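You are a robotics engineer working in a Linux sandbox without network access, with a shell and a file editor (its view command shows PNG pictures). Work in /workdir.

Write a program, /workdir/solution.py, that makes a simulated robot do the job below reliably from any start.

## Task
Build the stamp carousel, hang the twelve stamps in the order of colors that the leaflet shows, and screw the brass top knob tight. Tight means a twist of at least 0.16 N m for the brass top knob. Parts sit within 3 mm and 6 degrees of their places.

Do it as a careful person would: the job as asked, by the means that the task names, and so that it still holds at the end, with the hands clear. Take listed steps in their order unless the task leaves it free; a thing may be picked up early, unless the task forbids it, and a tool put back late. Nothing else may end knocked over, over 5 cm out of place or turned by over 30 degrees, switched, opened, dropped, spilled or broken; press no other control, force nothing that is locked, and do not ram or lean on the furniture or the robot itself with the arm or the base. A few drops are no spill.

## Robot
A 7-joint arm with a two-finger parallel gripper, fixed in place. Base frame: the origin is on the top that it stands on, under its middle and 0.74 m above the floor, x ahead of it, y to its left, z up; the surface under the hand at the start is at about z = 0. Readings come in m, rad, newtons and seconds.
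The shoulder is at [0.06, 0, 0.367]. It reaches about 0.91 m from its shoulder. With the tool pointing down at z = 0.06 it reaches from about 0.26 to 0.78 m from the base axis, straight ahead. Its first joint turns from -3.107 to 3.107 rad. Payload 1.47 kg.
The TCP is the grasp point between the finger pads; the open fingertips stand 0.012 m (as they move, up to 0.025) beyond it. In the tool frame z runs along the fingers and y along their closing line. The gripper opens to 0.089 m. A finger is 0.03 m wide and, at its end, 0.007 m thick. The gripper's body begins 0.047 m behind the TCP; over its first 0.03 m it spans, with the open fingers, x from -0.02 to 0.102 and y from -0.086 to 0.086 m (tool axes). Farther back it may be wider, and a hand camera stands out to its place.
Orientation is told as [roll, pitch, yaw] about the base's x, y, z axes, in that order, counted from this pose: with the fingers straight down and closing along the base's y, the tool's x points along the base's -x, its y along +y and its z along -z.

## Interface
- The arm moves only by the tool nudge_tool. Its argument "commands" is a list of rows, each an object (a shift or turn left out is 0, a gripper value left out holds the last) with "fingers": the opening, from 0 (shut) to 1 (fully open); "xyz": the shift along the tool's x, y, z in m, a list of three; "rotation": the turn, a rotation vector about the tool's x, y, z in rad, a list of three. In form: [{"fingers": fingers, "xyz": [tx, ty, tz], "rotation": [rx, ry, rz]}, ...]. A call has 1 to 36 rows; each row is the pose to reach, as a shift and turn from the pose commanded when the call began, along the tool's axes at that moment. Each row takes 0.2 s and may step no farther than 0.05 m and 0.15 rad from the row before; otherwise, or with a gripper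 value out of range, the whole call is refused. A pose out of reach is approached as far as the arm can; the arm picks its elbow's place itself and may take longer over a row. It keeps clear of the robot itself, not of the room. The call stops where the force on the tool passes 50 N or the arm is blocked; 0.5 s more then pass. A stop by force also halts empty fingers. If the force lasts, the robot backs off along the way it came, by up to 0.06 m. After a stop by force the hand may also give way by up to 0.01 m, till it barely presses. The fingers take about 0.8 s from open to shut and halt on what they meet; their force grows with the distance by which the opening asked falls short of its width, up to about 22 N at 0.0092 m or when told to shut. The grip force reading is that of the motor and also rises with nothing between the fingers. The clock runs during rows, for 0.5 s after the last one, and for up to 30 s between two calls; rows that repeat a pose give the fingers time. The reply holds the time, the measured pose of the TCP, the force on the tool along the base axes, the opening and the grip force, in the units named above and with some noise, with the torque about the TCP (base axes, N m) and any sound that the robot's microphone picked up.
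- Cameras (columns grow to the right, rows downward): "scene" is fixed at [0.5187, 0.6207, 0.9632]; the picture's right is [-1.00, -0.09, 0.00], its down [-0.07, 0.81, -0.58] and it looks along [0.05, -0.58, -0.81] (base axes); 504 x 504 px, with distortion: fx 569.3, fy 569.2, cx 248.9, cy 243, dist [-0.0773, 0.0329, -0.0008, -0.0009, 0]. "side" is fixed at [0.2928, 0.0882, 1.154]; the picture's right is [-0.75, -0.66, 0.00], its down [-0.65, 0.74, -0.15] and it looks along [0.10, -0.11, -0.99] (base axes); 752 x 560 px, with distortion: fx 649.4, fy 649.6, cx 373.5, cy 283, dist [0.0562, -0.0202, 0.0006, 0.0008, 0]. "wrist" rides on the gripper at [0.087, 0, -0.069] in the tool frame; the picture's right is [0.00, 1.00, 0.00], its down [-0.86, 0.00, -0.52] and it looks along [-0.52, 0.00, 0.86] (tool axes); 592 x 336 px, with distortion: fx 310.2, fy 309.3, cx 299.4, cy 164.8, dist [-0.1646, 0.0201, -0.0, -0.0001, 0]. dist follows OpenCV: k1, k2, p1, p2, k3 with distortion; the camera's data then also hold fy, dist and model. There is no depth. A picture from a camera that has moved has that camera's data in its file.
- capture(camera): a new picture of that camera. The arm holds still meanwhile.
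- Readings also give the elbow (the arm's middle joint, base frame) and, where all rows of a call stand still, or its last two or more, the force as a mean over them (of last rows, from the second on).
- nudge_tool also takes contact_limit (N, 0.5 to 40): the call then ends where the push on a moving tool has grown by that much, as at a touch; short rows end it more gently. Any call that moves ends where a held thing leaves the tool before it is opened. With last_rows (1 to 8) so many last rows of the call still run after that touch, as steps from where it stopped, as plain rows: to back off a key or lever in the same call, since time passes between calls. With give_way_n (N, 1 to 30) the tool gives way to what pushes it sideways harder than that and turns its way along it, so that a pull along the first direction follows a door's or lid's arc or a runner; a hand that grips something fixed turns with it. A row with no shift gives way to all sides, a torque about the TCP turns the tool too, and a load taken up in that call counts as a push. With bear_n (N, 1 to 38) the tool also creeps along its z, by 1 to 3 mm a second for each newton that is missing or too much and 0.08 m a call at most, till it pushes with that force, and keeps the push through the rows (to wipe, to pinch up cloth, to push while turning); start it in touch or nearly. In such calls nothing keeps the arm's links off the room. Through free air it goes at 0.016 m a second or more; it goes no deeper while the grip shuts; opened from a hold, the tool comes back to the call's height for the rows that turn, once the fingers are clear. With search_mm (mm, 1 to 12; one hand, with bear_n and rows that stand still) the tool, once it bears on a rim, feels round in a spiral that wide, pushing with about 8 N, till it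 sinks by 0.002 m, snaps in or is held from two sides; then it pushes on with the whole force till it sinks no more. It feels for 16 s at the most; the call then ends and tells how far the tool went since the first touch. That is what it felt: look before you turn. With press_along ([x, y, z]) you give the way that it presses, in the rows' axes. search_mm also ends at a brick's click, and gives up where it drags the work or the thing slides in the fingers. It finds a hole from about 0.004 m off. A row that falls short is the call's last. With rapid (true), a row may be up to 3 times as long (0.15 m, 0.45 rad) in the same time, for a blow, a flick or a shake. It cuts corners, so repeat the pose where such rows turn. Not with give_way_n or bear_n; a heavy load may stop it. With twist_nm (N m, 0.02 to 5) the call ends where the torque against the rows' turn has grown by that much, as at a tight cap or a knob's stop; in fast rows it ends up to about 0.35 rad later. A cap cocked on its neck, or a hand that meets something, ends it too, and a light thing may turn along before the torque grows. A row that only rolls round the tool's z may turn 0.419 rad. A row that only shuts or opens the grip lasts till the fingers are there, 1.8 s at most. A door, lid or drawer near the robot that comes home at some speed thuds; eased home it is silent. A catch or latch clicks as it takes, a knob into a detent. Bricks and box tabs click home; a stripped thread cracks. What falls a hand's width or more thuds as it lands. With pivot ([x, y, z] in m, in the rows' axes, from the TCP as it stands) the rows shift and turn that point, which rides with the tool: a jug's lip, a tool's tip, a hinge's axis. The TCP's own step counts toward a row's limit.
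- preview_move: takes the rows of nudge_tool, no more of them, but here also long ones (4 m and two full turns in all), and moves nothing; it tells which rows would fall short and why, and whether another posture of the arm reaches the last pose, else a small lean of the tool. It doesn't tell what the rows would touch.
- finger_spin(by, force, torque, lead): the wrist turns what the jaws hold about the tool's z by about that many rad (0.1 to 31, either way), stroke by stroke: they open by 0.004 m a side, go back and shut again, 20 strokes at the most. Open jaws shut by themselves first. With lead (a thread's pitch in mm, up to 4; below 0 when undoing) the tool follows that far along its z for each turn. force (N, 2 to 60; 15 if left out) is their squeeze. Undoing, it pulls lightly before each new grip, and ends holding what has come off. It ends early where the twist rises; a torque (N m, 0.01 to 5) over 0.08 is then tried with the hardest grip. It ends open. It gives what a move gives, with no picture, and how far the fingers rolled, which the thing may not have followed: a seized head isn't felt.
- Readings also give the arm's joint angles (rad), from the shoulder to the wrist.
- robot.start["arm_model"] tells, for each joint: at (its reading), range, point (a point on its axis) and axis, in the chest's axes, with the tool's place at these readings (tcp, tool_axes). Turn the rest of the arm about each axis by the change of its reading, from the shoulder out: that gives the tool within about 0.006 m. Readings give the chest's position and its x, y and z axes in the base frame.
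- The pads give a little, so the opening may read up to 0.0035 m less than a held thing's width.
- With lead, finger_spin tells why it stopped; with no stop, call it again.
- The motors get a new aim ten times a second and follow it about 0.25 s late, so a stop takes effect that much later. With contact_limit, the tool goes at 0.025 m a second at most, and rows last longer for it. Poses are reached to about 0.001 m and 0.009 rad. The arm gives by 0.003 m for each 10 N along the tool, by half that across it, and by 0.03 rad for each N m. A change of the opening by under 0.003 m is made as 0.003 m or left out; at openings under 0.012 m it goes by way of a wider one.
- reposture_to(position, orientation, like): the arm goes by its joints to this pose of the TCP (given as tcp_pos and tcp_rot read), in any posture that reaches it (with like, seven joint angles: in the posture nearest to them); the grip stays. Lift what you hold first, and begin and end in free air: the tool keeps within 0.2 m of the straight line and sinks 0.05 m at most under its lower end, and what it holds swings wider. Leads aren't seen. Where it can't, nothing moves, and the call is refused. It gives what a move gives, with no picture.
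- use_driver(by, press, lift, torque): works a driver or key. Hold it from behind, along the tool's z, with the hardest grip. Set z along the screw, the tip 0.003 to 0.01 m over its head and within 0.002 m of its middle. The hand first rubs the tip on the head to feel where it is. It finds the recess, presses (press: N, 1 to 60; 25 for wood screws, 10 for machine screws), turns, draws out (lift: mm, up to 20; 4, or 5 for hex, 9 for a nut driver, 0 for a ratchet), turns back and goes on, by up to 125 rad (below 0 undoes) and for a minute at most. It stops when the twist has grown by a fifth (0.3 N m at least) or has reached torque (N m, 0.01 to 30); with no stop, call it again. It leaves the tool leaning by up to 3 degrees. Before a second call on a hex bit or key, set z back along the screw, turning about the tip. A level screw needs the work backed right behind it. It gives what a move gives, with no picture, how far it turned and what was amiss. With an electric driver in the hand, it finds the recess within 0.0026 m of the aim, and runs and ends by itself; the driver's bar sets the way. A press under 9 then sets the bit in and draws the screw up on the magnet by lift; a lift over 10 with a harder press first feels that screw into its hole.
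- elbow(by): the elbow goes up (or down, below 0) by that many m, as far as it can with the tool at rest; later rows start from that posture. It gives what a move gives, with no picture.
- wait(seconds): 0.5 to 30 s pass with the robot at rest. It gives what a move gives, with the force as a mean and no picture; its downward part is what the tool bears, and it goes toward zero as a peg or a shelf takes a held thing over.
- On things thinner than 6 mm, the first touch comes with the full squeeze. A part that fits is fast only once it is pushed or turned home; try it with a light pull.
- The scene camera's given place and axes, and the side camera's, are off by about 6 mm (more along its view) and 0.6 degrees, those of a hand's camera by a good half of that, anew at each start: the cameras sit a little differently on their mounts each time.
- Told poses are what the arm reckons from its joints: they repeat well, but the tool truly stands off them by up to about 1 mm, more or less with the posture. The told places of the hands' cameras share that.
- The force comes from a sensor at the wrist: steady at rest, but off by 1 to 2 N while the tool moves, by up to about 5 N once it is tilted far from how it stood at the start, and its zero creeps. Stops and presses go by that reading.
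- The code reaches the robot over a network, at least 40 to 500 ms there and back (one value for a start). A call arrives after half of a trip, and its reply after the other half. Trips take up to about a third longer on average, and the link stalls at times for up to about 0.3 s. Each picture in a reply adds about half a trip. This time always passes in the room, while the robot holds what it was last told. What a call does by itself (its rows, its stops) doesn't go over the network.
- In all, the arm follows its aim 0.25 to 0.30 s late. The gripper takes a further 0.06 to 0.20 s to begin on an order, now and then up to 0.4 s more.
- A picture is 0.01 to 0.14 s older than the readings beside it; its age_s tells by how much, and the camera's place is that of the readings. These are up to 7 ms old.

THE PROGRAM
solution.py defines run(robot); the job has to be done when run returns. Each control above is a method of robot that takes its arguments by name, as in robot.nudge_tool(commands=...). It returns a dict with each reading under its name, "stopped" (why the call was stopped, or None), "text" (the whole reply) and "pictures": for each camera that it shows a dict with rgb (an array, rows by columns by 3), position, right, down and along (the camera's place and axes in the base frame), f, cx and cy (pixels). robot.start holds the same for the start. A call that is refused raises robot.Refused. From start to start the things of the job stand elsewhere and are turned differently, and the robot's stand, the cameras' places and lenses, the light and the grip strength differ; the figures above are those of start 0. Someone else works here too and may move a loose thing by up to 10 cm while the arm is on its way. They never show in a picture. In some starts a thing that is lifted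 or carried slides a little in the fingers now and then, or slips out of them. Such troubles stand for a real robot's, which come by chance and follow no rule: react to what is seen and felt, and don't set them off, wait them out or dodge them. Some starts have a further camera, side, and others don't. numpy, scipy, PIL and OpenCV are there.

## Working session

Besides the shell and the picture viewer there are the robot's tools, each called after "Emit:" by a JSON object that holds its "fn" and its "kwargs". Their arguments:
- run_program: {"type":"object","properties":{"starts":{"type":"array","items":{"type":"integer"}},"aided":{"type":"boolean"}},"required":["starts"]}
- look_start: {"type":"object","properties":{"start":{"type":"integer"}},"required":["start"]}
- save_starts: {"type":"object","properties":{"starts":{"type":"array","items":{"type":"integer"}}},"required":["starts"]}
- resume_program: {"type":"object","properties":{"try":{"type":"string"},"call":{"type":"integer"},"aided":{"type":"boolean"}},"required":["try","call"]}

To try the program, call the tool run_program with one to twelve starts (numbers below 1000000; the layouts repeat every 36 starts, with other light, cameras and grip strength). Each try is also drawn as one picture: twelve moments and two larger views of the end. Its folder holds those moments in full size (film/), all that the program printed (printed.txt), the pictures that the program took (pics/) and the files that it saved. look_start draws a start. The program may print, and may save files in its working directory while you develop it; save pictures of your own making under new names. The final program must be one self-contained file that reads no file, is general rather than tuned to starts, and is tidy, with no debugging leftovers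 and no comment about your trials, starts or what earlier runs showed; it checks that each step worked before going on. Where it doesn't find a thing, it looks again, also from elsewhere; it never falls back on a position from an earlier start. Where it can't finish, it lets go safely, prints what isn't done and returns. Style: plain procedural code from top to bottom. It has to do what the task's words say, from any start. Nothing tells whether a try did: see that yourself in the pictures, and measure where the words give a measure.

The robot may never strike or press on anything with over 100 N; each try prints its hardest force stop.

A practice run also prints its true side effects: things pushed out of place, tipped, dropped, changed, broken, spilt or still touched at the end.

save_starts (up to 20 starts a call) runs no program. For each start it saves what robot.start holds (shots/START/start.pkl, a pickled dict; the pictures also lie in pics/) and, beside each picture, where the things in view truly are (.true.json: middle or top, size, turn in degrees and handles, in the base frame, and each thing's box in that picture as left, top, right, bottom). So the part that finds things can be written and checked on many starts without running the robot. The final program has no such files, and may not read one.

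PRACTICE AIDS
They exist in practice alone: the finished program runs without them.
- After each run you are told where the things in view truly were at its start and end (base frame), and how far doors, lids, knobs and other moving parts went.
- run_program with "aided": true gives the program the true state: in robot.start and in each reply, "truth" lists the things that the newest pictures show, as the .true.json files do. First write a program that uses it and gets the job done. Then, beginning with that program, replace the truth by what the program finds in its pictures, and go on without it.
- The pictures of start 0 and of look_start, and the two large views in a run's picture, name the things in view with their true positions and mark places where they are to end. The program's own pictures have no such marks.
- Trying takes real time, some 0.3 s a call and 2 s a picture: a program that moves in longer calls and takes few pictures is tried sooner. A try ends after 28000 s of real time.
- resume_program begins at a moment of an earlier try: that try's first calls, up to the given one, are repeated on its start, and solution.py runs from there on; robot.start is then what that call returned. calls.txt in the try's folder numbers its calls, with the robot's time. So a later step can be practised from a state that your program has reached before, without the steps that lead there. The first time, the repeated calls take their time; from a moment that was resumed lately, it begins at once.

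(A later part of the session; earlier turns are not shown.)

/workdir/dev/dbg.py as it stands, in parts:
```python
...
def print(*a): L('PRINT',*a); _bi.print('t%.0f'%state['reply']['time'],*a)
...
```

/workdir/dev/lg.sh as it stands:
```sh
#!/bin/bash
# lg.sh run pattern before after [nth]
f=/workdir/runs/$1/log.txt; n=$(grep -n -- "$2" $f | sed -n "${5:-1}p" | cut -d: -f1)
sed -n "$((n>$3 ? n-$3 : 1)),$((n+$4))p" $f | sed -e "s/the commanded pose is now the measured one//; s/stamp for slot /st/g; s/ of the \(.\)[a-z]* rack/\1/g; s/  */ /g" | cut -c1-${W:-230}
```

Emit:
{"fn": "run_program", "kwargs": {"starts": [0,1,2,3,4,5,7,8,11,12,13,24], "aided": true}}

```text
start 0: the program ran to its end; ended at 1344 s after 707 calls; force stops 0; side effects: none; picture: runs/015_start0/film.png
truly, at the start (base frame, m): carousel stand middle [0.441, -0.002, 0.115], turned -99.0 degrees; long sleeve middle [0.229, -0.086, 0.029], turned -136.0 degrees; large stamp rack middle [0.756, 0.172, 0.014], turned -149.0 degrees; red stamp middle [0.22, -0.268, 0.032], turned -136.0 degrees; orange stamp middle [0.308, -0.269, 0.032], turned -136.0 degrees; yellow stamp middle [0.266, -0.137, 0.032], turned -136.0 degrees; green stamp middle [0.354, -0.138, 0.032], turned -136.0 degrees; teal stamp middle [0.177, -0.223, 0.032], turned -136.0 degrees; blue stamp middle [0.397, -0.182, 0.032], turned -136.0 degrees; purple stamp middle [0.265, -0.224, 0.032], turned -136.0 degrees; pink stamp middle [0.264, -0.312, 0.032], turned -136.0 degrees; long sleeve middle [0.172, -0.142, 0.029], turned -136.0 degrees; small stamp rack middle [0.571, 0.204, 0.014], turned -149.0 degrees; black stamp middle [0.352, -0.226, 0.032], turned -136.0 degrees; white stamp middle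 [0.221, -0.18, 0.032], turned -136.0 degrees; brown stamp middle [0.309, -0.181, 0.032], turned -136.0 degrees
truly, at the end (base frame, m): carousel stand middle [0.441, -0.002, 0.115], turned -99.0 degrees; long sleeve middle [0.441, -0.002, 0.047], turned -157.0 degrees; large stamp rack middle [0.441, -0.003, 0.082], turned 170.0 degrees; red stamp middle [0.493, 0.032, 0.068], turned -129.0 degrees; orange stamp middle [0.453, 0.058, 0.067], turned -94.0 degrees; yellow stamp middle [0.406, 0.046, 0.066], turned -64.0 degrees; green stamp middle [0.38, 0.007, 0.066], turned -52.0 degrees; teal stamp middle [0.391, -0.039, 0.068], turned 82.0 degrees; blue stamp middle [0.432, -0.065, 0.069], turned 67.0 degrees; purple stamp middle [0.478, -0.054, 0.069], turned 79.0 degrees; pink stamp middle [0.504, -0.013, 0.069], turned 126.0 degrees; long sleeve middle [0.441, -0.002, 0.117], turned -16.0 degrees; small stamp rack middle [0.442, -0.003, 0.152], turned -54.0 degrees; black stamp middle [0.475, 0.021, 0.138], turned -148.0 degrees; white stamp middle [0.41, -0.027, 0.138], turned 46.0 degrees; brown stamp middle [0.466, -0.036, 0.139], turned 53.0 degrees
t661 Trying again: the small rack has been turned.
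t818 Trying again: the stamp for slot 2 of the small rack can't be found.
t948 Trying again: the stamp for slot 2 of the small rack can't be found.
t1057 Trying again: the arm can't get to where it has to be.
t1182 Trying again: the stamp for slot 2 of the small rack can't be found.
t1294 Trying again: the arm can't get to where it has to be.
h(target) + roll, **options) for roll in rolls]
             ~~~~~~~^^^^^^^^^^^^^^^^^^^^^^^^^^^^^^^^^^^^^^^^^^^^^^^^^^
  File "solution.py", line 902, in look_at
    return look(robot)
  File "solution.py", line 701, in look
    picture = robot.capture(camera='wrist')['pictures']['wrist']
              ~~~~~~~~~~~~~^^^^^^^^^^^^^^^^
  File "solution.py", line 1769, in g
    if s.k>_CAP: raise RuntimeError('picture cap')
                 ^^^^^^^^^^^^^^^^^^^^^^^^^^^^^^^^^
RuntimeError: picture cap

start 1: the program ran to its end; ended at 973 s after 549 calls; force stops 0; side effects: pressed on wall back with the arm or base; picture: runs/015_start1/film.png
truly, at the start (base frame, m): carousel stand middle [0.446, -0.353, 0.115], turned -177.0 degrees; long sleeve middle [0.2, -0.234, 0.029], turned -180.0 degrees; large stamp rack middle [0.769, -0.363, 0.014], turned 175.0 degrees; red stamp middle [0.068, -0.359, 0.032], turned -180.0 degrees; orange stamp middle [0.13, -0.421, 0.032], turned -180.0 degrees; yellow stamp middle [0.191, -0.296, 0.032], turned -180.0 degrees; green stamp middle [0.254, -0.358, 0.032], turned -180.0 degrees; teal stamp middle [0.067, -0.297, 0.032], turned -180.0 degrees; blue stamp middle [0.254, -0.42, 0.032], turned -180.0 degrees; purple stamp middle [0.13, -0.359, 0.032], turned -180.0 degrees; pink stamp middle [0.068, -0.421, 0.032], turned -180.0 degrees; long sleeve middle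 [0.12, -0.235, 0.029], turned -180.0 degrees; small stamp rack middle [0.639, -0.228, 0.014], turned 175.0 degrees; black stamp middle [0.192, -0.42, 0.032], turned -180.0 degrees; white stamp middle [0.129, -0.297, 0.032], turned -180.0 degrees; brown stamp middle [0.192, -0.358, 0.032], turned -180.0 degrees
truly, at the end (base frame, m): carousel stand middle [0.445, -0.353, 0.115], turned -175.0 degrees; long sleeve middle [0.445, -0.352, 0.047], turned -175.0 degrees; large stamp rack middle [0.49, -0.039, 0.01], turned 118.0 degrees; red stamp middle [0.068, -0.359, 0.032], turned -180.0 degrees; orange stamp middle [0.13, -0.421, 0.032], turned -180.0 degrees; yellow stamp middle [0.191, -0.296, 0.032], turned -180.0 degrees; green stamp middle [0.254, -0.358, 0.032], turned -180.0 degrees; teal stamp middle [0.067, -0.297, 0.032], turned -180.0 degrees; blue stamp middle [0.254, -0.42, 0.032], turned -180.0 degrees; purple stamp middle [0.13, -0.359, 0.032], turned -180.0 degrees; pink stamp middle [0.068, -0.421, 0.032], turned -180.0 degrees; long sleeve middle [0.12, -0.235, 0.029], turned -180.0 degrees; small stamp rack middle [0.639, -0.228, 0.014], turned 175.0 degrees; black stamp middle [0.192, -0.42, 0.032], turned -180.0 degrees; white stamp middle [0.129, -0.297, 0.032], turned -180.0 degrees; brown stamp middle [0.192, -0.358, 0.032], turned -180.0 degrees
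t312 Trying again: the large rack didn't go down to its seat.
t452 Trying again: the arm was stopped on its way: stopped in row 23: the arm was blocked (upper arm on something outside); the commanded pose is now the measured one.
t581 Trying again: the arm was stopped on its way: stopped in row 23: the arm was blocked (upper arm on something outside); the commanded pose is now the measured one.
t712 Trying again: the arm was stopped on its way: stopped in row 23: the arm was blocked (upper arm on something outside); the commanded pose is now the measured one.
t838 Trying again: the arm was stopped on its way: stopped in row 23: the arm was blocked (upper arm on something outside); the commanded pose is now the measured one.
t967 Not done: the arm was stopped on its way: stopped in row 23: the arm was blocked (upper arm on something outside); the commanded pose is now the measured one. The knob isn't tight; not in place: dish, knob, large rack, long sleeve, short sleeve, small rack, stamp.

start 2: the program ran to its end; ended at 1062 s after 414 calls; force stops 0; side effects: none; picture: runs/015_start2/film.png
truly, at the start (base frame, m): carousel stand middle [0.314, -0.335, 0.115], turned -174.0 degrees; long sleeve middle [0.1, -0.237, 0.029], turned -180.0 degrees; large stamp rack middle [0.675, -0.392, 0.014], turned -180.0 degrees; red stamp middle [-0.033, -0.361, 0.032], turned -180.0 degrees; orange stamp middle [0.029, -0.423, 0.032], turned -180.0 degrees; yellow stamp middle [0.091, -0.299, 0.032], turned -180.0 degrees; green stamp middle [0.153, -0.361, 0.032], turned -180.0 degrees; teal stamp middle [-0.033, -0.299, 0.032], turned -180.0 degrees; blue stamp middle [0.153, -0.423, 0.032], turned -180.0 degrees; purple stamp middle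 [0.029, -0.361, 0.032], turned -180.0 degrees; pink stamp middle [-0.033, -0.423, 0.032], turned -180.0 degrees; long sleeve middle [0.02, -0.237, 0.029], turned -180.0 degrees; small stamp rack middle [0.532, -0.27, 0.014], turned -180.0 degrees; black stamp middle [0.091, -0.423, 0.032], turned -180.0 degrees; white stamp middle [0.029, -0.299, 0.032], turned -180.0 degrees; brown stamp middle [0.091, -0.361, 0.032], turned -180.0 degrees
truly, at the end (base frame, m): carousel stand middle [0.315, -0.334, 0.115], turned -173.0 degrees; long sleeve middle [0.315, -0.334, 0.047], turned 154.0 degrees; large stamp rack middle [0.315, -0.334, 0.082], turned 118.0 degrees; red stamp middle [0.37, -0.305, 0.066], turned -134.0 degrees; orange stamp middle [0.333, -0.276, 0.066], turned -97.0 degrees; yellow stamp middle [0.285, -0.28, 0.067], turned -105.0 degrees; green stamp middle [0.256, -0.315, 0.068], turned -63.0 degrees; teal stamp middle [0.26, -0.364, 0.069], turned 75.0 degrees; blue stamp middle [0.297, -0.394, 0.069], turned 62.0 degrees; purple stamp middle [0.344, -0.388, 0.068], turned 162.0 degrees; pink stamp middle [0.374, -0.353, 0.067], turned -154.0 degrees; long sleeve middle [0.315, -0.334, 0.117], turned -161.0 degrees; small stamp rack middle [0.315, -0.334, 0.152], turned -152.0 degrees; black stamp middle [0.351, -0.315, 0.137], turned -150.0 degrees; white stamp middle [0.296, -0.3, 0.137], turned -47.0 degrees; brown stamp middle [0.281, -0.353, 0.139], turned -40.0 degrees
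t1032 Done.

start 3: the program ran to its end; ended at 1252 s after 665 calls; force stops 0; side effects: none; picture: runs/015_start3/film.png
truly, at the start (base frame, m): carousel stand middle [0.503, 0.027, 0.115], turned -139.0 degrees; long sleeve middle [0.274, -0.062, 0.029], turned -135.0 degrees; large stamp rack middle [0.762, 0.262, 0.014], turned -130.0 degrees; red stamp middle [0.267, -0.243, 0.032], turned -135.0 degrees; orange stamp middle [0.355, -0.243, 0.032], turned -135.0 degrees; yellow stamp middle [0.311, -0.112, 0.032], turned -135.0 degrees; green stamp middle [0.399, -0.112, 0.032], turned -135.0 degrees; teal stamp middle [0.223, -0.199, 0.032], turned -135.0 degrees; blue stamp middle [0.443, -0.156, 0.032], turned -135.0 degrees; purple stamp middle [0.311, -0.199, 0.032], turned -135.0 degrees; pink stamp middle [0.311, -0.287, 0.032], turned -135.0 degrees; long sleeve middle [0.217, -0.118, 0.029], turned -135.0 degrees; small stamp rack middle [0.577, 0.231, 0.014], turned -130.0 degrees; black stamp middle [0.399, -0.199, 0.032], turned -135.0 degrees; white stamp middle [0.267, -0.156, 0.032], turned -135.0 degrees; brown stamp middle [0.355, -0.156, 0.032], turned -135.0 degrees
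truly, at the end (base frame, m): carousel stand middle [0.503, 0.027, 0.115], turned -139.0 degrees; long sleeve middle [0.503, 0.027, 0.047], turned -169.0 degrees; large stamp rack middle [0.503, 0.027, 0.082], turned -139.0 degrees; red stamp middle [0.566, 0.023, 0.068], turned -176.0 degrees; yellow stamp middle [0.509, 0.089, 0.066], turned -139.0 degrees; green stamp middle [0.462, 0.074, 0.066], turned -97.0 degrees; teal stamp middle [0.441, 0.03, 0.067], turned 41.0 degrees; blue stamp middle [0.457, -0.015, 0.069], turned -3.0 degrees; purple stamp middle [0.5, -0.036, 0.069], turned 40.0 degrees; long sleeve middle [0.504, 0.027, 0.117], turned -107.0 degrees; small stamp rack middle [0.504, 0.027, 0.152], turned 44.0 degrees; black stamp middle [0.577, 0.231, 0.032], turned -78.0 degrees; white stamp middle [0.267, -0.156, 0.032], turned -135.0 degrees; brown stamp middle [0.532, -0.003, 0.139], turned 59.0 degrees; grey stamp middle [0.534, 0.055, 0.137], turned -165.0 degrees; short sleeve middle [0.638, 0.34, 0.017], turned -130.0 degrees
t586 Trying again: the small rack has been turned.
t723 Trying again: the stamp for slot 3 of the small rack can't be found.
t876 Trying again: the stamp for slot 3 of the small rack can't be found.
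t1002 Trying again: the stamp for slot 3 of the small rack can't be found.
t1148 Trying again: the stamp for slot 3 of the small rack can't be found.
h(target) + roll, **options) for roll in rolls]
             ~~~~~~~^^^^^^^^^^^^^^^^^^^^^^^^^^^^^^^^^^^^^^^^^^^^^^^^^^
  File "solution.py", line 902, in look_at
    return look(robot)
  File "solution.py", line 701, in look
    picture = robot.capture(camera='wrist')['pictures']['wrist']
              ~~~~~~~~~~~~~^^^^^^^^^^^^^^^^
  File "solution.py", line 1769, in g
    if s.k>_CAP: raise RuntimeError('picture cap')
                 ^^^^^^^^^^^^^^^^^^^^^^^^^^^^^^^^^
RuntimeError: picture cap

start 4: the program ran to its end; ended at 1301 s after 682 calls; force stops 0; side effects: none; picture: runs/015_start4/film.png
truly, at the start (base frame, m): carousel stand middle [0.4, -0.366, 0.115], turned -177.0 degrees; long sleeve middle [0.2, -0.237, 0.029], turned -180.0 degrees; large stamp rack middle [0.738, -0.368, 0.014], turned 171.0 degrees; red stamp middle [0.067, -0.361, 0.032], turned -180.0 degrees; orange stamp middle [0.129, -0.423, 0.032], turned -180.0 degrees; yellow stamp middle [0.191, -0.299, 0.032], turned -180.0 degrees; green stamp middle [0.253, -0.361, 0.032], turned -180.0 degrees; teal stamp middle [0.067, -0.299, 0.032], turned -180.0 degrees; blue stamp middle [0.253, -0.423, 0.032], turned -180.0 degrees; purple stamp middle [0.129, -0.361, 0.032], turned -180.0 degrees; pink stamp middle [0.067, -0.423, 0.032], turned -180.0 degrees; long sleeve middle [0.12, -0.237, 0.029], turned -180.0 degrees; small stamp rack middle [0.616, -0.224, 0.014], turned 171.0 degrees; black stamp middle [0.191, -0.423, 0.032], turned -180.0 degrees; white stamp middle [0.129, -0.299, 0.032], turned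 -180.0 degrees; brown stamp middle [0.191, -0.361, 0.032], turned -180.0 degrees
truly, at the end (base frame, m): carousel stand middle [0.401, -0.366, 0.115], turned -177.0 degrees; long sleeve middle [0.401, -0.366, 0.047], turned 138.0 degrees; large stamp rack middle [0.401, -0.367, 0.082], turned 166.0 degrees; red stamp middle [0.454, -0.336, 0.066], turned -145.0 degrees; orange stamp middle [0.416, -0.307, 0.066], turned -108.0 degrees; yellow stamp middle [0.368, -0.314, 0.067], turned -101.0 degrees; green stamp middle [0.34, -0.352, 0.068], turned -53.0 degrees; teal stamp middle [0.348, -0.399, 0.069], turned 79.0 degrees; blue stamp middle [0.385, -0.428, 0.069], turned 84.0 degrees; purple stamp middle [0.433, -0.421, 0.068], turned 82.0 degrees; pink stamp middle [0.46, -0.382, 0.067], turned -147.0 degrees; long sleeve middle [0.401, -0.366, 0.117], turned -152.0 degrees; small stamp rack middle [0.401, -0.367, 0.152], turned -98.0 degrees; black stamp middle [0.441, -0.374, 0.137], turned 157.0 degrees; white stamp middle [0.36, -0.362, 0.138], turned -16.0 degrees; brown stamp middle [0.395, -0.408, 0.139], turned 5.0 degrees
t596 Trying again: the small rack has been turned.
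t748 Trying again: the stamp for slot 2 of the small rack can't be found.
t839 Trying again: the stamp for slot 2 of the small rack can't be found.
t946 Trying again: the stamp for slot 2 of the small rack can't be found.
t1048 Trying again: the stamp for slot 2 of the small rack can't be found.
t1156 Trying again: the stamp for slot 2 of the small rack can't be found.
t1290 Not done: the stamp for slot 2 of the small rack can't be found. The knob isn't tight; not in place: dish, knob, short sleeve, stamp.

start 5: the program ran to its end; ended at 974 s after 394 calls; force stops 0; side effects: none; picture: runs/015_start5/film.png
truly, at the start (base frame, m): carousel stand middle [0.414, 0.022, 0.115], turned -159.0 degrees; long sleeve middle [0.203, -0.062, 0.029], turned -135.0 degrees; large stamp rack middle [0.676, 0.253, 0.014], turned -131.0 degrees; red stamp middle [0.197, -0.243, 0.032], turned -135.0 degrees; orange stamp middle [0.284, -0.243, 0.032], turned -135.0 degrees; yellow stamp middle [0.24, -0.112, 0.032], turned -135.0 degrees; green stamp middle [0.328, -0.112, 0.032], turned -135.0 degrees; teal stamp middle [0.153, -0.199, 0.032], turned -135.0 degrees; blue stamp middle [0.372, -0.156, 0.032], turned -135.0 degrees; purple stamp middle [0.24, -0.199, 0.032], turned -135.0 degrees; pink stamp middle [0.24, -0.287, 0.032], turned -135.0 degrees; long sleeve middle [0.146, -0.118, 0.029], turned -135.0 degrees; small stamp rack middle [0.49, 0.225, 0.014], turned -131.0 degrees; black stamp middle [0.328, -0.199, 0.032], turned -135.0 degrees; white stamp middle [0.197, -0.156, 0.032], turned -135.0 degrees; brown stamp middle [0.284, -0.156, 0.032], turned -135.0 degrees
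truly, at the end (base frame, m): carousel stand middle [0.415, 0.022, 0.115], turned -160.0 degrees; long sleeve middle [0.415, 0.022, 0.047], turned -142.0 degrees; large stamp rack middle [0.415, 0.022, 0.082], turned -138.0 degrees; red stamp middle [0.461, 0.063, 0.066], turned 25.0 degrees; orange stamp middle [0.419, 0.084, 0.066], turned -85.0 degrees; yellow stamp middle [0.373, 0.069, 0.067], turned -49.0 degrees; green stamp middle [0.353, 0.025, 0.068], turned -46.0 degrees; teal stamp middle [0.37, -0.019, 0.069], turned 136.0 degrees; purple stamp middle [0.457, -0.024, 0.068], turned 131.0 degrees; pink stamp middle [0.476, 0.019, 0.067], turned -139.0 degrees; long sleeve middle [0.415, 0.022, 0.117], turned -15.0 degrees; small stamp rack middle [0.415, 0.022, 0.152], turned -137.0 degrees; black stamp middle [0.445, 0.05, 0.137], turned -139.0 degrees; white stamp middle [0.388, 0.051, 0.137], turned -8.0 degrees; brown stamp middle [0.386, -0.005, 0.139], turned -26.0 degrees; grey stamp middle [0.443, -0.007, 0.138], turned 105.0 degrees
t956 Done.

start 7: the program ran to its end; ended at 1201 s after 476 calls; force stops 0; side effects: none; picture: runs/015_start7/film.png
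truly, at the start (base frame, m): carousel stand middle [0.477, -0.04, 0.115], turned -160.0 degrees; long sleeve middle [0.238, -0.097, 0.029], turned -135.0 degrees; large stamp rack middle [0.712, 0.194, 0.014], turned -142.0 degrees; red stamp middle [0.232, -0.279, 0.032], turned -135.0 degrees; orange stamp middle [0.32, -0.279, 0.032], turned -135.0 degrees; yellow stamp middle [0.276, -0.147, 0.032], turned -135.0 degrees; green stamp middle [0.363, -0.147, 0.032], turned -135.0 degrees; teal stamp middle [0.188, -0.235, 0.032], turned -135.0 degrees; blue stamp middle [0.407, -0.191, 0.032], turned -135.0 degrees; purple stamp middle [0.276, -0.235, 0.032], turned -135.0 degrees; pink stamp middle [0.276, -0.322, 0.032], turned -135.0 degrees; long sleeve middle [0.182, -0.153, 0.029], turned -135.0 degrees; small stamp rack middle [0.525, 0.201, 0.014], turned -142.0 degrees; black stamp middle [0.363, -0.235, 0.032], turned -135.0 degrees; white stamp middle [0.232, -0.191, 0.032], turned -135.0 degrees; brown stamp middle [0.32, -0.191, 0.032], turned -135.0 degrees
truly, at the end (base frame, m): carousel stand middle [0.477, -0.04, 0.115], turned -160.0 degrees; long sleeve middle [0.477, -0.04, 0.047], turned -173.0 degrees; large stamp rack middle [0.477, -0.04, 0.082], turned 158.0 degrees; red stamp middle [0.535, -0.015, 0.067], turned -140.0 degrees; orange stamp middle [0.501, 0.019, 0.066], turned -107.0 degrees; yellow stamp middle [0.453, 0.018, 0.067], turned -75.0 degrees; green stamp middle [0.419, -0.017, 0.068], turned -64.0 degrees; teal stamp middle [0.42, -0.064, 0.069], turned 140.0 degrees; blue stamp middle [0.454, -0.098, 0.069], turned 73.0 degrees; purple stamp middle [0.502, -0.097, 0.069], turned 67.0 degrees; pink stamp middle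 [0.536, -0.064, 0.068], turned -162.0 degrees; long sleeve middle [0.477, -0.04, 0.117], turned -40.0 degrees; small stamp rack middle [0.477, -0.04, 0.152], turned -157.0 degrees; black stamp middle [0.515, -0.025, 0.137], turned -159.0 degrees; white stamp middle [0.461, -0.002, 0.137], turned -52.0 degrees; brown stamp middle [0.44, -0.056, 0.139], turned -52.0 degrees
t1181 Done.

start 8: the program ran to its end; ended at 978 s after 471 calls; force stops 0; side effects: none; picture: runs/015_start8/film.png
truly, at the start (base frame, m): carousel stand middle [0.4, 0.026, 0.115], turned -153.0 degrees; long sleeve middle [0.203, -0.062, 0.029], turned -135.0 degrees; large stamp rack middle [0.675, 0.251, 0.014], turned -130.0 degrees; red stamp middle [0.197, -0.243, 0.032], turned -135.0 degrees; orange stamp middle [0.284, -0.243, 0.032], turned -135.0 degrees; yellow stamp middle [0.24, -0.112, 0.032], turned -135.0 degrees; green stamp middle [0.328, -0.112, 0.032], turned -135.0 degrees; teal stamp middle [0.153, -0.199, 0.032], turned -135.0 degrees; blue stamp middle [0.372, -0.156, 0.032], turned -135.0 degrees; purple stamp middle [0.24, -0.199, 0.032], turned -135.0 degrees; pink stamp middle [0.24, -0.287, 0.032], turned -135.0 degrees; long sleeve middle [0.146, -0.118, 0.029], turned -135.0 degrees; small stamp rack middle [0.49, 0.22, 0.014], turned -130.0 degrees; black stamp middle [0.328, -0.199, 0.032], turned -135.0 degrees; white stamp middle [0.197, -0.156, 0.032], turned -135.0 degrees; brown stamp middle [0.284, -0.156, 0.032], turned -135.0 degrees
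truly, at the end (base frame, m): carousel stand middle [0.4, 0.026, 0.115], turned -153.0 degrees; long sleeve middle [0.4, 0.026, 0.047], turned -126.0 degrees; large stamp rack middle [0.401, 0.026, 0.082], turned -138.0 degrees; red stamp middle [0.463, 0.022, 0.067], turned -165.0 degrees; orange stamp middle [0.448, 0.068, 0.066], turned -131.0 degrees; yellow stamp middle [0.404, 0.088, 0.066], turned -93.0 degrees; green stamp middle [0.358, 0.072, 0.067], turned -91.0 degrees; teal stamp middle [0.338, 0.028, 0.068], turned 90.0 degrees; blue stamp middle [0.354, -0.016, 0.069], turned -8.0 degrees; purple stamp middle [0.397, -0.037, 0.069], turned 41.0 degrees; pink stamp middle [0.443, -0.021, 0.069], turned 175.0 degrees; long sleeve middle [0.4, 0.026, 0.117], turned -7.0 degrees; small stamp rack middle [0.401, 0.026, 0.152], turned 44.0 degrees; black stamp middle [0.491, 0.219, 0.032], turned -65.0 degrees; white stamp middle [0.201, -0.158, 0.032], turned -135.0 degrees; brown stamp middle [0.43, -0.003, 0.138], turned 62.0 degrees
t618 Trying again: the small rack has been turned.
t692 Trying again: the small rack has been turned.
t758 Trying again: the arm can't get to where it has to be.
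t805 Trying again: the arm can't get to where it has to be.
t853 Trying again: the arm can't get to where it has to be.
t912 Trying again: the arm can't get to where it has to be.
t972 Not done: the arm can't get to where it has to be. The knob isn't tight; not in place: dish, knob, short sleeve, stamp.

start 11: the program ran to its end; ended at 1042 s after 406 calls; force stops 0; side effects: none; picture: runs/015_start11/film.png
truly, at the start (base frame, m): carousel stand middle [0.317, 0.322, 0.115], turned -115.0 degrees; long sleeve middle [0.237, 0.1, 0.029], turned -90.0 degrees; large stamp rack middle [0.361, 0.657, 0.014], turned -90.0 degrees; red stamp middle [0.361, -0.033, 0.032], turned -90.0 degrees; orange stamp middle [0.423, 0.029, 0.032], turned -90.0 degrees; yellow stamp middle [0.299, 0.091, 0.032], turned -90.0 degrees; green stamp middle [0.361, 0.153, 0.032], turned -90.0 degrees; teal stamp middle [0.299, -0.033, 0.032], turned -90.0 degrees; blue stamp middle [0.423, 0.153, 0.032], turned -90.0 degrees; purple stamp middle [0.361, 0.029, 0.032], turned -90.0 degrees; pink stamp middle [0.423, -0.033, 0.032], turned -90.0 degrees; long sleeve middle [0.237, 0.02, 0.029], turned -90.0 degrees; small stamp rack middle [0.239, 0.514, 0.014], turned -90.0 degrees; black stamp middle [0.423, 0.091, 0.032], turned -90.0 degrees; white stamp middle [0.299, 0.029, 0.032], turned -90.0 degrees; brown stamp middle [0.361, 0.091, 0.032], turned -90.0 degrees
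truly, at the end (base frame, m): carousel stand middle [0.317, 0.319, 0.115], turned -118.0 degrees; long sleeve middle [0.317, 0.319, 0.047], turned -95.0 degrees; large stamp rack middle [0.317, 0.319, 0.082], turned -139.0 degrees; red stamp middle [0.364, 0.361, 0.067], turned -129.0 degrees; orange stamp middle [0.322, 0.383, 0.066], turned -95.0 degrees; yellow stamp middle [0.276, 0.367, 0.066], turned -94.0 degrees; green stamp middle [0.255, 0.324, 0.067], turned -46.0 degrees; teal stamp middle [0.272, 0.279, 0.068], turned 88.0 degrees; blue stamp middle [0.315, 0.258, 0.069], turned 41.0 degrees; purple stamp middle [0.359, 0.273, 0.069], turned 86.0 degrees; pink stamp middle [0.381, 0.315, 0.068], turned -142.0 degrees; long sleeve middle [0.317, 0.319, 0.117], turned -59.0 degrees; small stamp rack middle [0.317, 0.319, 0.152], turned -48.0 degrees; black stamp middle [0.347, 0.346, 0.137], turned -155.0 degrees; white stamp middle [0.291, 0.348, 0.137], turned -54.0 degrees; brown stamp middle [0.289, 0.292, 0.138], turned -32.0 degrees
t1010 Done.

start 12: the program ran to its end; ended at 997 s after 393 calls; force stops 0; side effects: none; picture: runs/015_start12/film.png
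truly, at the start (base frame, m): carousel stand middle [0.31, 0.424, 0.115], turned -76.0 degrees; long sleeve middle [0.237, 0.2, 0.029], turned -90.0 degrees; large stamp rack middle [0.362, 0.735, 0.014], turned -90.0 degrees; red stamp middle [0.361, 0.067, 0.032], turned -90.0 degrees; orange stamp middle [0.423, 0.129, 0.032], turned -90.0 degrees; yellow stamp middle [0.299, 0.191, 0.032], turned -90.0 degrees; green stamp middle [0.361, 0.253, 0.032], turned -90.0 degrees; teal stamp middle [0.299, 0.067, 0.032], turned -90.0 degrees; blue stamp middle [0.423, 0.253, 0.032], turned -90.0 degrees; purple stamp middle [0.361, 0.129, 0.032], turned -90.0 degrees; pink stamp middle [0.423, 0.067, 0.032], turned -90.0 degrees; long sleeve middle [0.237, 0.12, 0.029], turned -90.0 degrees; small stamp rack middle [0.24, 0.592, 0.014], turned -90.0 degrees; black stamp middle [0.423, 0.191, 0.032], turned -90.0 degrees; white stamp middle [0.299, 0.129, 0.032], turned -90.0 degrees; brown stamp middle [0.361, 0.191, 0.032], turned -90.0 degrees
truly, at the end (base frame, m): carousel stand middle [0.31, 0.424, 0.115], turned -77.0 degrees; long sleeve middle [0.31, 0.424, 0.047], turned -92.0 degrees; large stamp rack middle [0.31, 0.424, 0.082], turned -82.0 degrees; red stamp middle [0.373, 0.433, 0.069], turned 119.0 degrees; orange stamp middle [0.349, 0.473, 0.068], turned -142.0 degrees; yellow stamp middle [0.302, 0.487, 0.067], turned -127.0 degrees; green stamp middle [0.261, 0.463, 0.066], turned -82.0 degrees; teal stamp middle [0.25, 0.417, 0.067], turned -6.0 degrees; blue stamp middle [0.273, 0.375, 0.068], turned 8.0 degrees; purple stamp middle [0.319, 0.363, 0.069], turned 54.0 degrees; pink stamp middle [0.36, 0.387, 0.069], turned 103.0 degrees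; long sleeve middle [0.31, 0.424, 0.117], turned -50.0 degrees; small stamp rack middle [0.31, 0.425, 0.152], turned -82.0 degrees; black stamp middle [0.35, 0.43, 0.138], turned 168.0 degrees; white stamp middle [0.306, 0.465, 0.137], turned -105.0 degrees; brown stamp middle [0.27, 0.419, 0.137], turned -63.0 degrees
t965 Done.

start 13: the program ran to its end; ended at 1635 s after 661 calls; force stops 0; side effects: none; picture: runs/015_start13/film.png
truly, at the start (base frame, m): carousel stand middle [0.544, 0.06, 0.115], turned -141.0 degrees; long sleeve middle [0.309, -0.026, 0.029], turned -135.0 degrees; large stamp rack middle [0.825, 0.262, 0.014], turned -133.0 degrees; red stamp middle [0.303, -0.208, 0.032], turned -135.0 degrees; orange stamp middle [0.39, -0.208, 0.032], turned -135.0 degrees; yellow stamp middle [0.346, -0.076, 0.032], turned -135.0 degrees; green stamp middle [0.434, -0.076, 0.032], turned -135.0 degrees; teal stamp middle [0.259, -0.164, 0.032], turned -135.0 degrees; blue stamp middle [0.478, -0.12, 0.032], turned -135.0 degrees; purple stamp middle [0.346, -0.164, 0.032], turned -135.0 degrees; pink stamp middle [0.346, -0.252, 0.032], turned -135.0 degrees; long sleeve middle [0.252, -0.083, 0.029], turned -135.0 degrees; small stamp rack middle [0.638, 0.24, 0.014], turned -133.0 degrees; black stamp middle [0.434, -0.164, 0.032], turned -135.0 degrees; white stamp middle [0.303, -0.12, 0.032], turned -135.0 degrees; brown stamp middle [0.39, -0.12, 0.032], turned -135.0 degrees
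truly, at the end (base frame, m): carousel stand middle [0.544, 0.06, 0.115], turned -141.0 degrees; long sleeve middle [0.544, 0.06, 0.047], turned -159.0 degrees; large stamp rack middle [0.544, 0.06, 0.082], turned -131.0 degrees; red stamp middle [0.607, 0.064, 0.067], turned -178.0 degrees; orange stamp middle [0.585, 0.107, 0.066], turned -142.0 degrees; yellow stamp middle [0.54, 0.122, 0.066], turned -130.0 degrees; green stamp middle [0.496, 0.101, 0.067], turned -88.0 degrees; teal stamp middle [0.482, 0.055, 0.068], turned -3.0 degrees; blue stamp middle [0.503, 0.012, 0.069], turned 19.0 degrees; purple stamp middle [0.548, -0.003, 0.069], turned 47.0 degrees; pink stamp middle [0.592, 0.018, 0.069], turned 138.0 degrees; long sleeve middle [0.544, 0.06, 0.117], turned -127.0 degrees; small stamp rack middle [0.544, 0.06, 0.152], turned 49.0 degrees; black stamp middle [0.637, 0.24, 0.032], turned -86.0 degrees; white stamp middle [0.302, -0.12, 0.032], turned -135.0 degrees; brown stamp middle [0.575, 0.033, 0.138], turned 63.0 degrees
t778 Trying again: the small rack has been turned.
t961 Trying again: the stamp for slot 3 of the small rack can't be found.
t1127 Trying again: the stamp for slot 3 of the small rack can't be found.
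t1302 Trying again: the stamp for slot 3 of the small rack can't be found.
t1474 Trying again: the stamp for slot 3 of the small rack can't be found.
t1626 Not done: the stamp for slot 3 of the small rack can't be found. The knob isn't tight; not in place: dish, knob, short sleeve, stamp.

start 24: the program ran to its end; ended at 1122 s after 467 calls; force stops 0; side effects: none; picture: runs/015_start24/film.png
truly, at the start (base frame, m): carousel stand middle [0.404, 0.036, 0.115], turned -133.0 degrees; long sleeve middle [0.203, -0.062, 0.029], turned -135.0 degrees; large stamp rack middle [0.691, 0.227, 0.014], turned -136.0 degrees; red stamp middle [0.197, -0.243, 0.032], turned -135.0 degrees; orange stamp middle [0.284, -0.243, 0.032], turned -135.0 degrees; yellow stamp middle [0.24, -0.112, 0.032], turned -135.0 degrees; green stamp middle [0.328, -0.112, 0.032], turned -135.0 degrees; teal stamp middle [0.153, -0.199, 0.032], turned -135.0 degrees; blue stamp middle [0.372, -0.156, 0.032], turned -135.0 degrees; purple stamp middle [0.24, -0.199, 0.032], turned -135.0 degrees; pink stamp middle [0.24, -0.287, 0.032], turned -135.0 degrees; long sleeve middle [0.146, -0.118, 0.029], turned -135.0 degrees; small stamp rack middle [0.503, 0.216, 0.014], turned -136.0 degrees; black stamp middle [0.328, -0.199, 0.032], turned -135.0 degrees; white stamp middle [0.197, -0.156, 0.032], turned -135.0 degrees; brown stamp middle [0.284, -0.156, 0.032], turned -135.0 degrees
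truly, at the end (base frame, m): carousel stand middle [0.403, 0.036, 0.115], turned -133.0 degrees; long sleeve middle [0.403, 0.036, 0.047], turned -173.0 degrees; large stamp rack middle [0.403, 0.036, 0.082], turned -94.0 degrees; red stamp middle [0.362, 0.082, 0.067], turned -27.0 degrees; orange stamp middle [0.341, 0.039, 0.068], turned 2.0 degrees; yellow stamp middle [0.356, -0.006, 0.069], turned 41.0 degrees; green stamp middle [0.4, -0.027, 0.069], turned 40.0 degrees; teal stamp middle [0.444, -0.011, 0.069], turned -136.0 degrees; blue stamp middle [0.466, 0.031, 0.068], turned 159.0 degrees; purple stamp middle [0.45, 0.076, 0.067], turned 173.0 degrees; pink stamp middle [0.408, 0.097, 0.066], turned -60.0 degrees; long sleeve middle [0.403, 0.036, 0.117], turned -14.0 degrees; small stamp rack middle [0.403, 0.036, 0.152], turned -137.0 degrees; black stamp middle [0.377, 0.066, 0.137], turned -117.0 degrees; white stamp middle [0.374, 0.01, 0.138], turned 75.0 degrees; brown stamp middle [0.431, 0.007, 0.138], turned 123.0 degrees
t1092 Done.
```

```bash
cd /workdir; grep -h 'TWIST\|AFTER' runs/015_*/log.txt | cut -c1-230; grep -h 'knob seen' runs/015_*/log.txt | cut -c1-100; W=250 dev/lg.sh 015_start0 'has been turned' 24 6 | grep -v '^>' | cut -c1-250
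```

```text
TWIST [(-1.522, 0.18), (-1.553, 0.16), (-1.583, 0.22), (-1.606, 0.17), (-1.644, 0.15), (-1.67, 0.15), (-1.704, 0.16), (-1.733, 0.13), (-1.766, 0.03), (-1.797, 0.03)]
AFTER (np.float32(0.6610672), array([ 0.0008, -0.004 ,  0.    ]), np.float64(0.7561774902515785), np.float64(-0.03273413260148361)) (np.float32(0.6701187), array([ 0.0004, -0.0021,  0.    ]), np.float64(0.7389665670873372), np.flo
TWIST [(-1.381, 0.19), (-1.412, 0.18), (-1.447, 0.16), (-1.47, 0.13), (-1.51, 0.0), (-1.536, 0.04), (-1.562, 0.05), (-1.588, 0.2), (-1.616, 0.3), (-1.642, 0.39)]
AFTER (np.float32(0.7666072), array([0.0006, 0.0004, 0.    ]), np.float64(0.13080249427620325), np.float64(-0.02180059379157928)) (np.float32(0.66612715), array([0.0016, 0.0006, 0.    ]), np.float64(0.12721605295077854), np.float6
TWIST [(2.944, 0.19), (2.909, 0.14), (2.881, 0.14), (2.847, 0.07), (2.824, 0.09), (2.787, 0.07), (2.752, -0.01), (2.724, -0.02), (2.702, 0.14), (2.675, 0.22)]
AFTER (np.float32(0.5943404), array([-0.0006, -0.0007,  0.    ]), np.float64(0.5077511090340675), np.float64(0.0686622984298908)) (np.float32(0.6256526), array([-0.0002, -0.0007,  0.    ]), np.float64(0.4807035472607058), np.float
TWIST [(-2.318, 0.25), (-2.346, 0.29), (-2.377, 0.33), (-2.405, 0.3), (-2.435, 0.3), (-2.47, 0.25), (-2.499, 0.25), (-2.531, 0.22), (-2.557, 0.2), (-2.593, 0.17)]
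AFTER (np.float32(0.61953866), array([-0.    , -0.0006,  0.    ]), np.float64(2.300969108291592), np.float64(0.004802842779764838)) (np.float32(0.7755445), array([-0.    , -0.0017,  0.    ]), np.float64(2.2869870143136604), np.flo
TWIST [(-2.354, 0.27), (-2.384, 0.35)]
AFTER (np.float32(0.72897804), array([ 0.0013, -0.0004,  0.    ]), np.float64(0.76101876446452), np.float64(0.0217410103174851)) (np.float32(0.6793218), array([ 0.0007, -0.0012,  0.    ]), np.float64(0.7213329645552703), np.float6
TWIST [(-2.515, 0.26), (-2.546, 0.32), (-2.569, 0.46)]
AFTER (np.float32(0.7066438), array([ 0.0011, -0.0022,  0.    ]), np.float64(0.4309840342449984), np.float64(0.03259052519493544)) (np.float32(0.7185179), array([ 0.0013, -0.0014,  0.    ]), np.float64(0.4204610711208019), np.floa
<< see_knob  knob seen: 0.8360 [-0.0008 -0.0002  0.2151]
<< see_knob  knob seen: 0.8362 [ 0.0002 -0.0001  0.215 ]
<< see_knob  knob seen: 0.7864 [ 0.0003 -0.      0.2154]
<< see_knob  knob seen: 0.8325 [-0.     -0.0005  0.2156]
<< see_knob  knob seen: 0.8323 [0.     0.0002 0.2159]
<< see_knob  knob seen: 0.8010 [-0.0003 -0.0002  0.2158]
 [318] nudge8 t647 [0.4591, 0.1031, 0.3112] [0.0, -0.26, -1.73] F [0.2, -0.4, -0.7] w 0.0888 q [0.2, -0.1, 0.1, 2.2, -0.2, 1.2, -1.0]
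 [319] picture v087 wrist 
<< see_rack small rack seen: 0.7870 [ 0.0006 -0.0003 0. ] -2.5070 0.0080 small rack colours seen: 2 0.0887 0.5359 large rack seen: 0.7668 [ 0.0008 -0.0004 0. ] 0.6346 -0.0339 large rack colours seen: 8 2.3654 4.0576
< inspect_slot head seen: 0.8868 [-0.0001 -0.0006 0. ] 0.0356
<<< plan_grasp {'cost': 0.072, 'yaw': -1.713, 'lean': 0.2, 'opening': 0.04, 'room': 0.022}
 [320] nudge10 t651 [0.313, -0.0776, 0.1419] [0.0, -0.2, -1.71] F [0.2, -0.1, -0.6] w 0.0396 q [-0.1, -0.3, -0.2, 3.0, -0.5, 0.5, -1.2]
 [321] picture v088 wrist 
 [322] nudge16 t655 [0.3116, -0.0932, 0.0704] [0.0, -0.2, -1.71] F [0.2, 0.0, -0.7] w 0.0396 q [-0.2, 0.1, -0.2, 2.9, -1.1, 0.2, -0.8]
 [323] nudge1 t656 [0.3115, -0.0931, 0.0704] [0.0, -0.2, -1.71] F [0.2, -0.3, -0.5] w 0.0236 q [-0.2, 0.1, -0.2, 2.9, -1.1, 0.2, -0.8]
 [324] picture v089 wrist 
<<< check_slide part seen: 0.7719 [ 0.0002 0.0001 -0. ] in hand: 0.7633 0.8443 [ 1.5 -2.1] -0.0078
 [325] nudge6 t658 [0.3116, -0.0926, 0.135] [0.0, -0.19, -1.71] F [0.2, -0.2, -0.5] w 0.0236 q [-0.2, -0.2, -0.2, 3.0, -0.6, 0.4, -1.2]
 [326] nudge11 t661 [0.3784, 0.0847, 0.3116] [-0.0, -0.26, -0.94] F [0.3, -0.2, -0.9] w 0.0236 q [0.4, -0.5, 0.0, 2.6, -0.3, 1.0, -1.7]
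 [327] picture v090 wrist 
<< see_rack small rack seen: 0.8075 [ 0.0006 -0.0001 0. ] -2.5004 0.0065 small rack colours seen: 2 0.7158 0.3687 large rack seen: 0.7870 [ 0.0006 -0. 0. ] 0.6423 0.0077 large rack colours seen: 8 2.1999 3.9789
<< check_slide in hand: 0.7975 0.8311 [ 1.5 -1.4] -0.0105
PRINT Trying again: the small rack has been turned.
 [328] nudge18 t667 [0.2236, -0.2683, 0.0988] [-0.0, -0.19, -2.63] F [0.1, 0.0, -0.8] w 0.0236 q [-0.4, 0.1, -0.5, 2.8, -0.4, 0.3, -1.1]
 [329] nudge12 t669 [0.2235, -0.2688, 0.0701] [0.0, -0.19, -2.63] F [0.1, 0.0, -0.6] w 0.0236 q [-0.5, 0.2, -0.5, 2.8, -0.4, 0.2, -1.1] stopped in row 10: touch
 [330] nudge1 t670 [0.2235, -0.2688, 0.0701] [0.0, -0.19, -2.63] F [0.0, -0.2, -0.4] w 0.0344 q [-0.5, 0.2, -0.5, 2.8, -0.4, 0.2, -1.1]
 [331] nudge6 t672 [0.2336, -0.2624, 0.1289] [0.0, -0.19, -2.63] F [0.1, -0.3, -1.0] w 0.0344 q [-0.4, -0.0, -0.5, 2.8, -0.5, 0.5, -1.0]
```

```bash
cd /workdir && for s in 2 5 7 11 12 24; do echo $s $(grep 'finge' runs/015_start$s/log.txt | sed -e 's/.*\] finge0 t[0-9]* \[[^,]*, [^,]*, \([0-9.]*\)\].*fingers rolled:/z\1/; s/the twist at the wrist rose to the torque asked for/TQ/; s/strokes: /s/' | tr '\n' '|'); done
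cat > dev/ih.py <<'E'
import sys,re,glob
import numpy as np
# in-hand listing: for each pick, reference and later fits, with truth if any
for f in sorted(sum([glob.glob('runs/%s/log.txt'%a) for a in sys.argv[1:]],[])):
    name='';ref=None;tr='';n=0;pic=''
    for l in open(f):
        m=re.match(r'>+ pick (.*)@',l)
        if m: name=m.group(1).replace('stamp for slot ','st').replace(' of the ','')[:11]; ref=None
        m=re.search(r'picture v(\d+)',l)
        if m:
            pic=m.group(1); m=re.search(r'tool \[(.*?)\]',l); tr=np.array(m.group(1).split(),float)*1000 if m else None
        m=re.search(r'in hand: (\S+) (\S+) \[(.*?)\] (\S+)',l)
        if m:
            v=np.array([m.group(1),m.group(2),*m.group(3).split(),m.group(4)],float)
            if ref is None: ref=v;tr0=tr; continue
            n+=1; d=v-ref; dt=None if tr is None or tr0 is None else (tr-tr0).round(1)
            if abs(d[2])>1.0 or abs(d[4])>0.06 or (dt is not None and np.abs(dt).max()>0.9): print(f[5:-8],name,'v'+pic,'ref',ref.round(2),'now',v.round(2),'true',dt)
    print(f[5:-8],n,'checks')
E
python dev/ih.py '015*'
```

```text
2 z0.2506 14.992 s6|z0.2471 14.992 s7|z0.2464 7.575 s5 stopped: TQ|
5 z0.2489 14.992 s6|z0.2453 14.992 s7|z0.243 7.522 s5 stopped: TQ|
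7 z0.2474 14.992 s6|z0.2454 14.992 s7|z0.2441 7.575 s5 stopped: TQ|
11 z0.2486 14.992 s6|z0.2449 14.992 s7|z0.2423 7.732 s5 stopped: TQ|
12 z0.2481 14.992 s6|z0.245 14.992 s7|z0.2436 7.54 s5 stopped: TQ|
24 z0.2475 14.992 s6|z0.2435 14.992 s7|z0.2421 7.54 s5 stopped: TQ|
015_start0 st7large ra v041 ref [ 0.82  0.81  1.1   0.6  -0.02] now [ 0.83  0.9   1.2  -0.3  -0.01] true [-1.4 -0.3  0.7]
015_start0 long sleeve v065 ref [0.83 0.88 1.4  5.   0.17] now [0.76 0.85 1.4  4.4  0.06] true [ 0.1 -0.3 -0.4]
015_start0 small rack v076 ref [ 0.72  0.72  0.6  -0.4   0.  ] now [0.62 0.64 0.9  0.5  0.01] true [-0.1 -1.2  0.3]
015_start0 st3small ra v086 ref [ 0.87  0.86  0.5   0.9  -0.01] now [ 0.91  0.92  0.7  -0.5  -0.01] true [-1.4 -0.8  0. ]
015_start0 16 checks
015_start1 long sleeve v014 ref [ 0.67  0.67  0.2  10.9   0.37] now [ 0.77  0.76  0.4   1.8  -0.  ] true [-0.1 -0.5 -0.5]
015_start1 2 checks
015_start11 long sleeve v014 ref [ 0.75  0.68 -1.    5.3   0.01] now [ 0.82  0.55 -6.9  -5.6  -0.06] true [-0.8 -0.9  0.2]
015_start11 st1large ra v041 ref [ 0.59  0.61 -0.   -1.7  -0.02] now [ 0.6   0.63  0.2   0.5  -0.01] true [-0.2 -1.   0.3]
015_start11 st2large ra v045 ref [ 0.6   0.61  0.1  -0.8  -0.02] now [ 0.72  0.71  0.   -1.3  -0.01] true [-1.1  0.2 -0.3]
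015_start11 long sleeve v057 ref [ 0.72  0.52 -2.2   3.5  -0.01] now [ 0.82  0.84  0.5  -0.5  -0.04] true [-0.2 -0.5  0.7]
015_start11 st1small ra v082 ref [ 0.79  0.78 -0.   -1.3  -0.02] now [ 0.88  0.9   0.5   0.2  -0.01] true [-1.4 -0.9  0.9]
015_start11 knob v102 ref [0.86 0.91 0.3  0.3  0.01] now [  0.91   0.9    2.5  -10.9   -0.57] true None
015_start11 19 checks
015_start12 long sleeve v014 ref [ 0.62  0.67 -1.4  10.9   0.3 ] now [ 0.63  0.86 -0.7   2.1   0.01] true [-0.7  0.2  0.3]
015_start12 long sleeve v057 ref [ 0.61  0.65  0.3  -0.4   0.01] now [ 0.64  0.84 -0.4   3.2   0.11] true [0.  0.1 0. ]
015_start12 st2small ra v080 ref [ 0.69  0.62 -1.7   2.1  -0.  ] now [ 0.71  0.74 -1.6  -1.   -0.  ] true [-1.   0.3 -0.5]
015_start12 knob v096 ref [ 0.87  0.96 -1.9   7.3  -0.29] now [ 0.87  0.9  -1.8   6.4  -0.23] true None
015_start12 19 checks
015_start13 st7large ra v039 ref [ 0.71  0.82  1.1  -1.6  -0.01] now [ 0.9   0.9   1.1  -1.   -0.01] true [-1.  -0.7 -0.3]
015_start13 st1large ra v047 ref [ 0.76  0.85  1.3  -1.1  -0.01] now [ 0.86  0.87  1.4  -0.6  -0.01] true [-0.7 -1.2  0.3]
015_start13 st2large ra v051 ref [ 0.75  0.74  1.3  -1.3  -0.01] now [ 0.89  0.88  1.4  -1.2  -0.01] true [-1.4 -0.5 -0.3]
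015_start13 st4large ra v059 ref [ 0.76  0.82  1.4  -1.6  -0.01] now [ 0.88  0.89  1.4  -1.2  -0.02] true [-1.2 -1.  -0.2]
015_start13 small rack v068 ref [ 0.7   0.67  0.7  -0.5   0.01] now [0.25 0.44 1.7  1.4  0.07] true [0.7 0.9 1.4]
015_start13 st3small ra v074 ref [ 0.74  0.83  0.9   0.3  -0.02] now [ 0.42  0.88  2.8   0.5  -0.01] true [ 0.4 -1.1  2.9]
015_start13 15 checks
015_start2 st3large ra v027 ref [ 0.82  0.82 -0.8   3.   -0.01] now [ 0.84  0.9  -1.   -0.3  -0.  ] true [0.6 1.  0. ]
015_start2 long sleeve v059 ref [ 0.54  0.78 -0.1   2.9  -0.  ] now [ 0.69  0.82 -0.2   4.2   0.1 ] true [-1.1 -0.2  0.9]
015_start2 small rack v064 ref [ 0.64  0.67 -0.9   0.6   0.01] now [ 0.59  0.64 -0.4   3.3  -0.  ] true [ 1.1  0.1 -0.5]
015_start2 19 checks
015_start24 long sleeve v014 ref [0.82 0.74 0.5  9.   0.23] now [ 0.58  0.54 -2.2  18.8  -0.03] true [ 0.2  0.3 -0.2]
015_start24 large rack v019 ref [ 0.69  0.68 -0.3   0.6   0.01] now [ 0.6   0.58  0.1   0.3  -0.  ] true [ 0.9 -1.4  0. ]
015_start24 st5large ra v029 ref [ 0.3   0.45  0.9  -2.8  -0.06] now [ 0.27  0.47 -1.   -2.1  -0.21] true [0.9 0.7 0.5]
015_start24 st1large ra v045 ref [ 0.44  0.39 -5.4   2.1  -0.44] now [ 0.39  0.56 -0.2  -2.2  -0.03] true [-0.2  0.1 -0.2]
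015_start24 long sleeve v069 ref [ 0.19  0.24 12.2   1.7  -0.14] now [ 0.46  0.61  0.9  -3.8  -0.15] true [ 0.4  0.  -0.5]
015_start24 dish v105 ref [ 0.49  0.6  -1.2   7.7  -0.08] now [ 0.53  0.65 -0.2   3.8   0.03] true None
015_start24 19 checks
015_start3 long sleeve v014 ref [0.6  0.71 0.8  3.3  0.14] now [0.48 0.62 1.   0.6  0.02] true [-1.2 -0.4  0.3]
015_start3 15 checks
015_start4 long sleeve v014 ref [ 0.71  0.62 -0.6  10.3   0.35] now [ 0.93  0.91 -0.4   1.3   0.05] true [-0.3 -0.3  0.6]
015_start4 st1large ra v049 ref [ 0.37  0.5  14.9   2.8  -0.64] now [ 0.55  0.77 -1.9   0.8  -0.02] true [-1.2 -0.4 -0.5]
015_start4 long sleeve v057 ref [ 0.6   0.5  -1.7   8.7  -0.02] now [ 0.84  0.93 -0.3   2.2  -0.03] true [ 0.  -0.2 -0.4]
015_start4 16 checks
015_start5 long sleeve v014 ref [ 0.74  0.48 -3.3   3.   -0.11] now [ 0.83  0.83 -0.5  -0.3   0.03] true [-0.4  0.7 -0.5]
015_start5 st6large ra v033 ref [ 0.77  0.79  0.   -1.8  -0.03] now [ 0.82  0.84  0.1  -0.6  -0.02] true [-0.1 -0.3 -1.1]
015_start5 st7large ra v037 ref [ 0.4   0.49 15.5   4.3  -0.64] now [ 0.48  0.68 -0.7  -0.3  -0.01] true [-0.3  0.   0.6]
015_start5 st8large ra v041 ref [ 0.49  0.59 14.4   4.4  -0.65] now [ 0.8   0.79 -1.8   0.5   0.  ] true [ 0.2  0.1 -1.3]
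015_start5 long sleeve v063 ref [ 0.21  0.58  8.4  -9.5   0.11] now [ 0.57  0.87 -0.7   3.2   0.04] true [-0.3 -0.8  0.8]
015_start5 dish v095 ref [ 0.53  0.61 -1.1  10.3  -0.21] now [ 0.73  0.78  1.    7.9  -0.  ] true None
015_start5 knob v100 ref [ 0.88  0.85  0.8  -0.7  -0.  ] now [ 0.87  0.73  3.9  -7.2  -0.6 ] true None
015_start5 19 checks
015_start7 long sleeve v016 ref [ 0.83  0.59  0.   -1.6  -0.14] now [ 0.96  0.96 -0.   -0.7  -0.  ] true [-0.5  0.4  0.3]
015_start7 st4large ra v029 ref [ 0.76  0.87 -1.4   2.9  -0.01] now [ 0.73  0.88 -1.4   3.2  -0.  ] true [-1.3 -0.3 -0.4]
015_start7 long sleeve v069 ref [  0.53   0.46 -12.4    6.8    0.11] now [ 0.88  0.89  0.3   0.9  -0.  ] true [-0.4 -0.3  0. ]
015_start7 small rack v074 ref [ 0.52  0.68 -0.9   4.4  -0.01] now [ 0.47  0.73 -1.    6.2  -0.01] true [-1.   1.2 -0.2]
015_start7 st2small ra v080 ref [ 0.75  0.76 -0.8   0.3  -0.01] now [ 0.71  0.71 -0.7   1.3  -0.01] true [-1.3  0.6  0.1]
015_start7 st1small ra v092 ref [ 0.57  0.74 -0.9   0.9  -0.02] now [ 0.61  0.69 -1.    1.6  -0.01] true [-1.4  0.6  0.4]
015_start7 short sleev v106 ref [ 0.96  0.98  1.1   2.   -0.01] now [  0.27   0.72 -16.6   -3.8    0.47] true None
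015_start7 19 checks
015_start8 long sleeve v014 ref [ 0.57  0.59 -0.8   5.   -0.02] now [ 0.77  0.69  1.1   1.   -0.01] true [-0.6  0.1 -0.2]
015_start8 large rack v019 ref [0.57 0.66 0.2  0.3  0.  ] now [0.54 0.56 0.3  0.4  0.01] true [ 1.1 -0.4  0.2]
015_start8 st6large ra v029 ref [ 0.81  0.78  0.2   1.3  -0.02] now [ 0.88  0.88  0.3  -0.3  -0.01] true [ 1.1  0.3 -0.9]
015_start8 long sleeve v057 ref [ 0.3   0.38 14.4  -2.9  -0.13] now [ 0.85  0.84  0.5  -0.3  -0.  ] true [-0.3  1.  -0.5]
015_start8 16 checks
```

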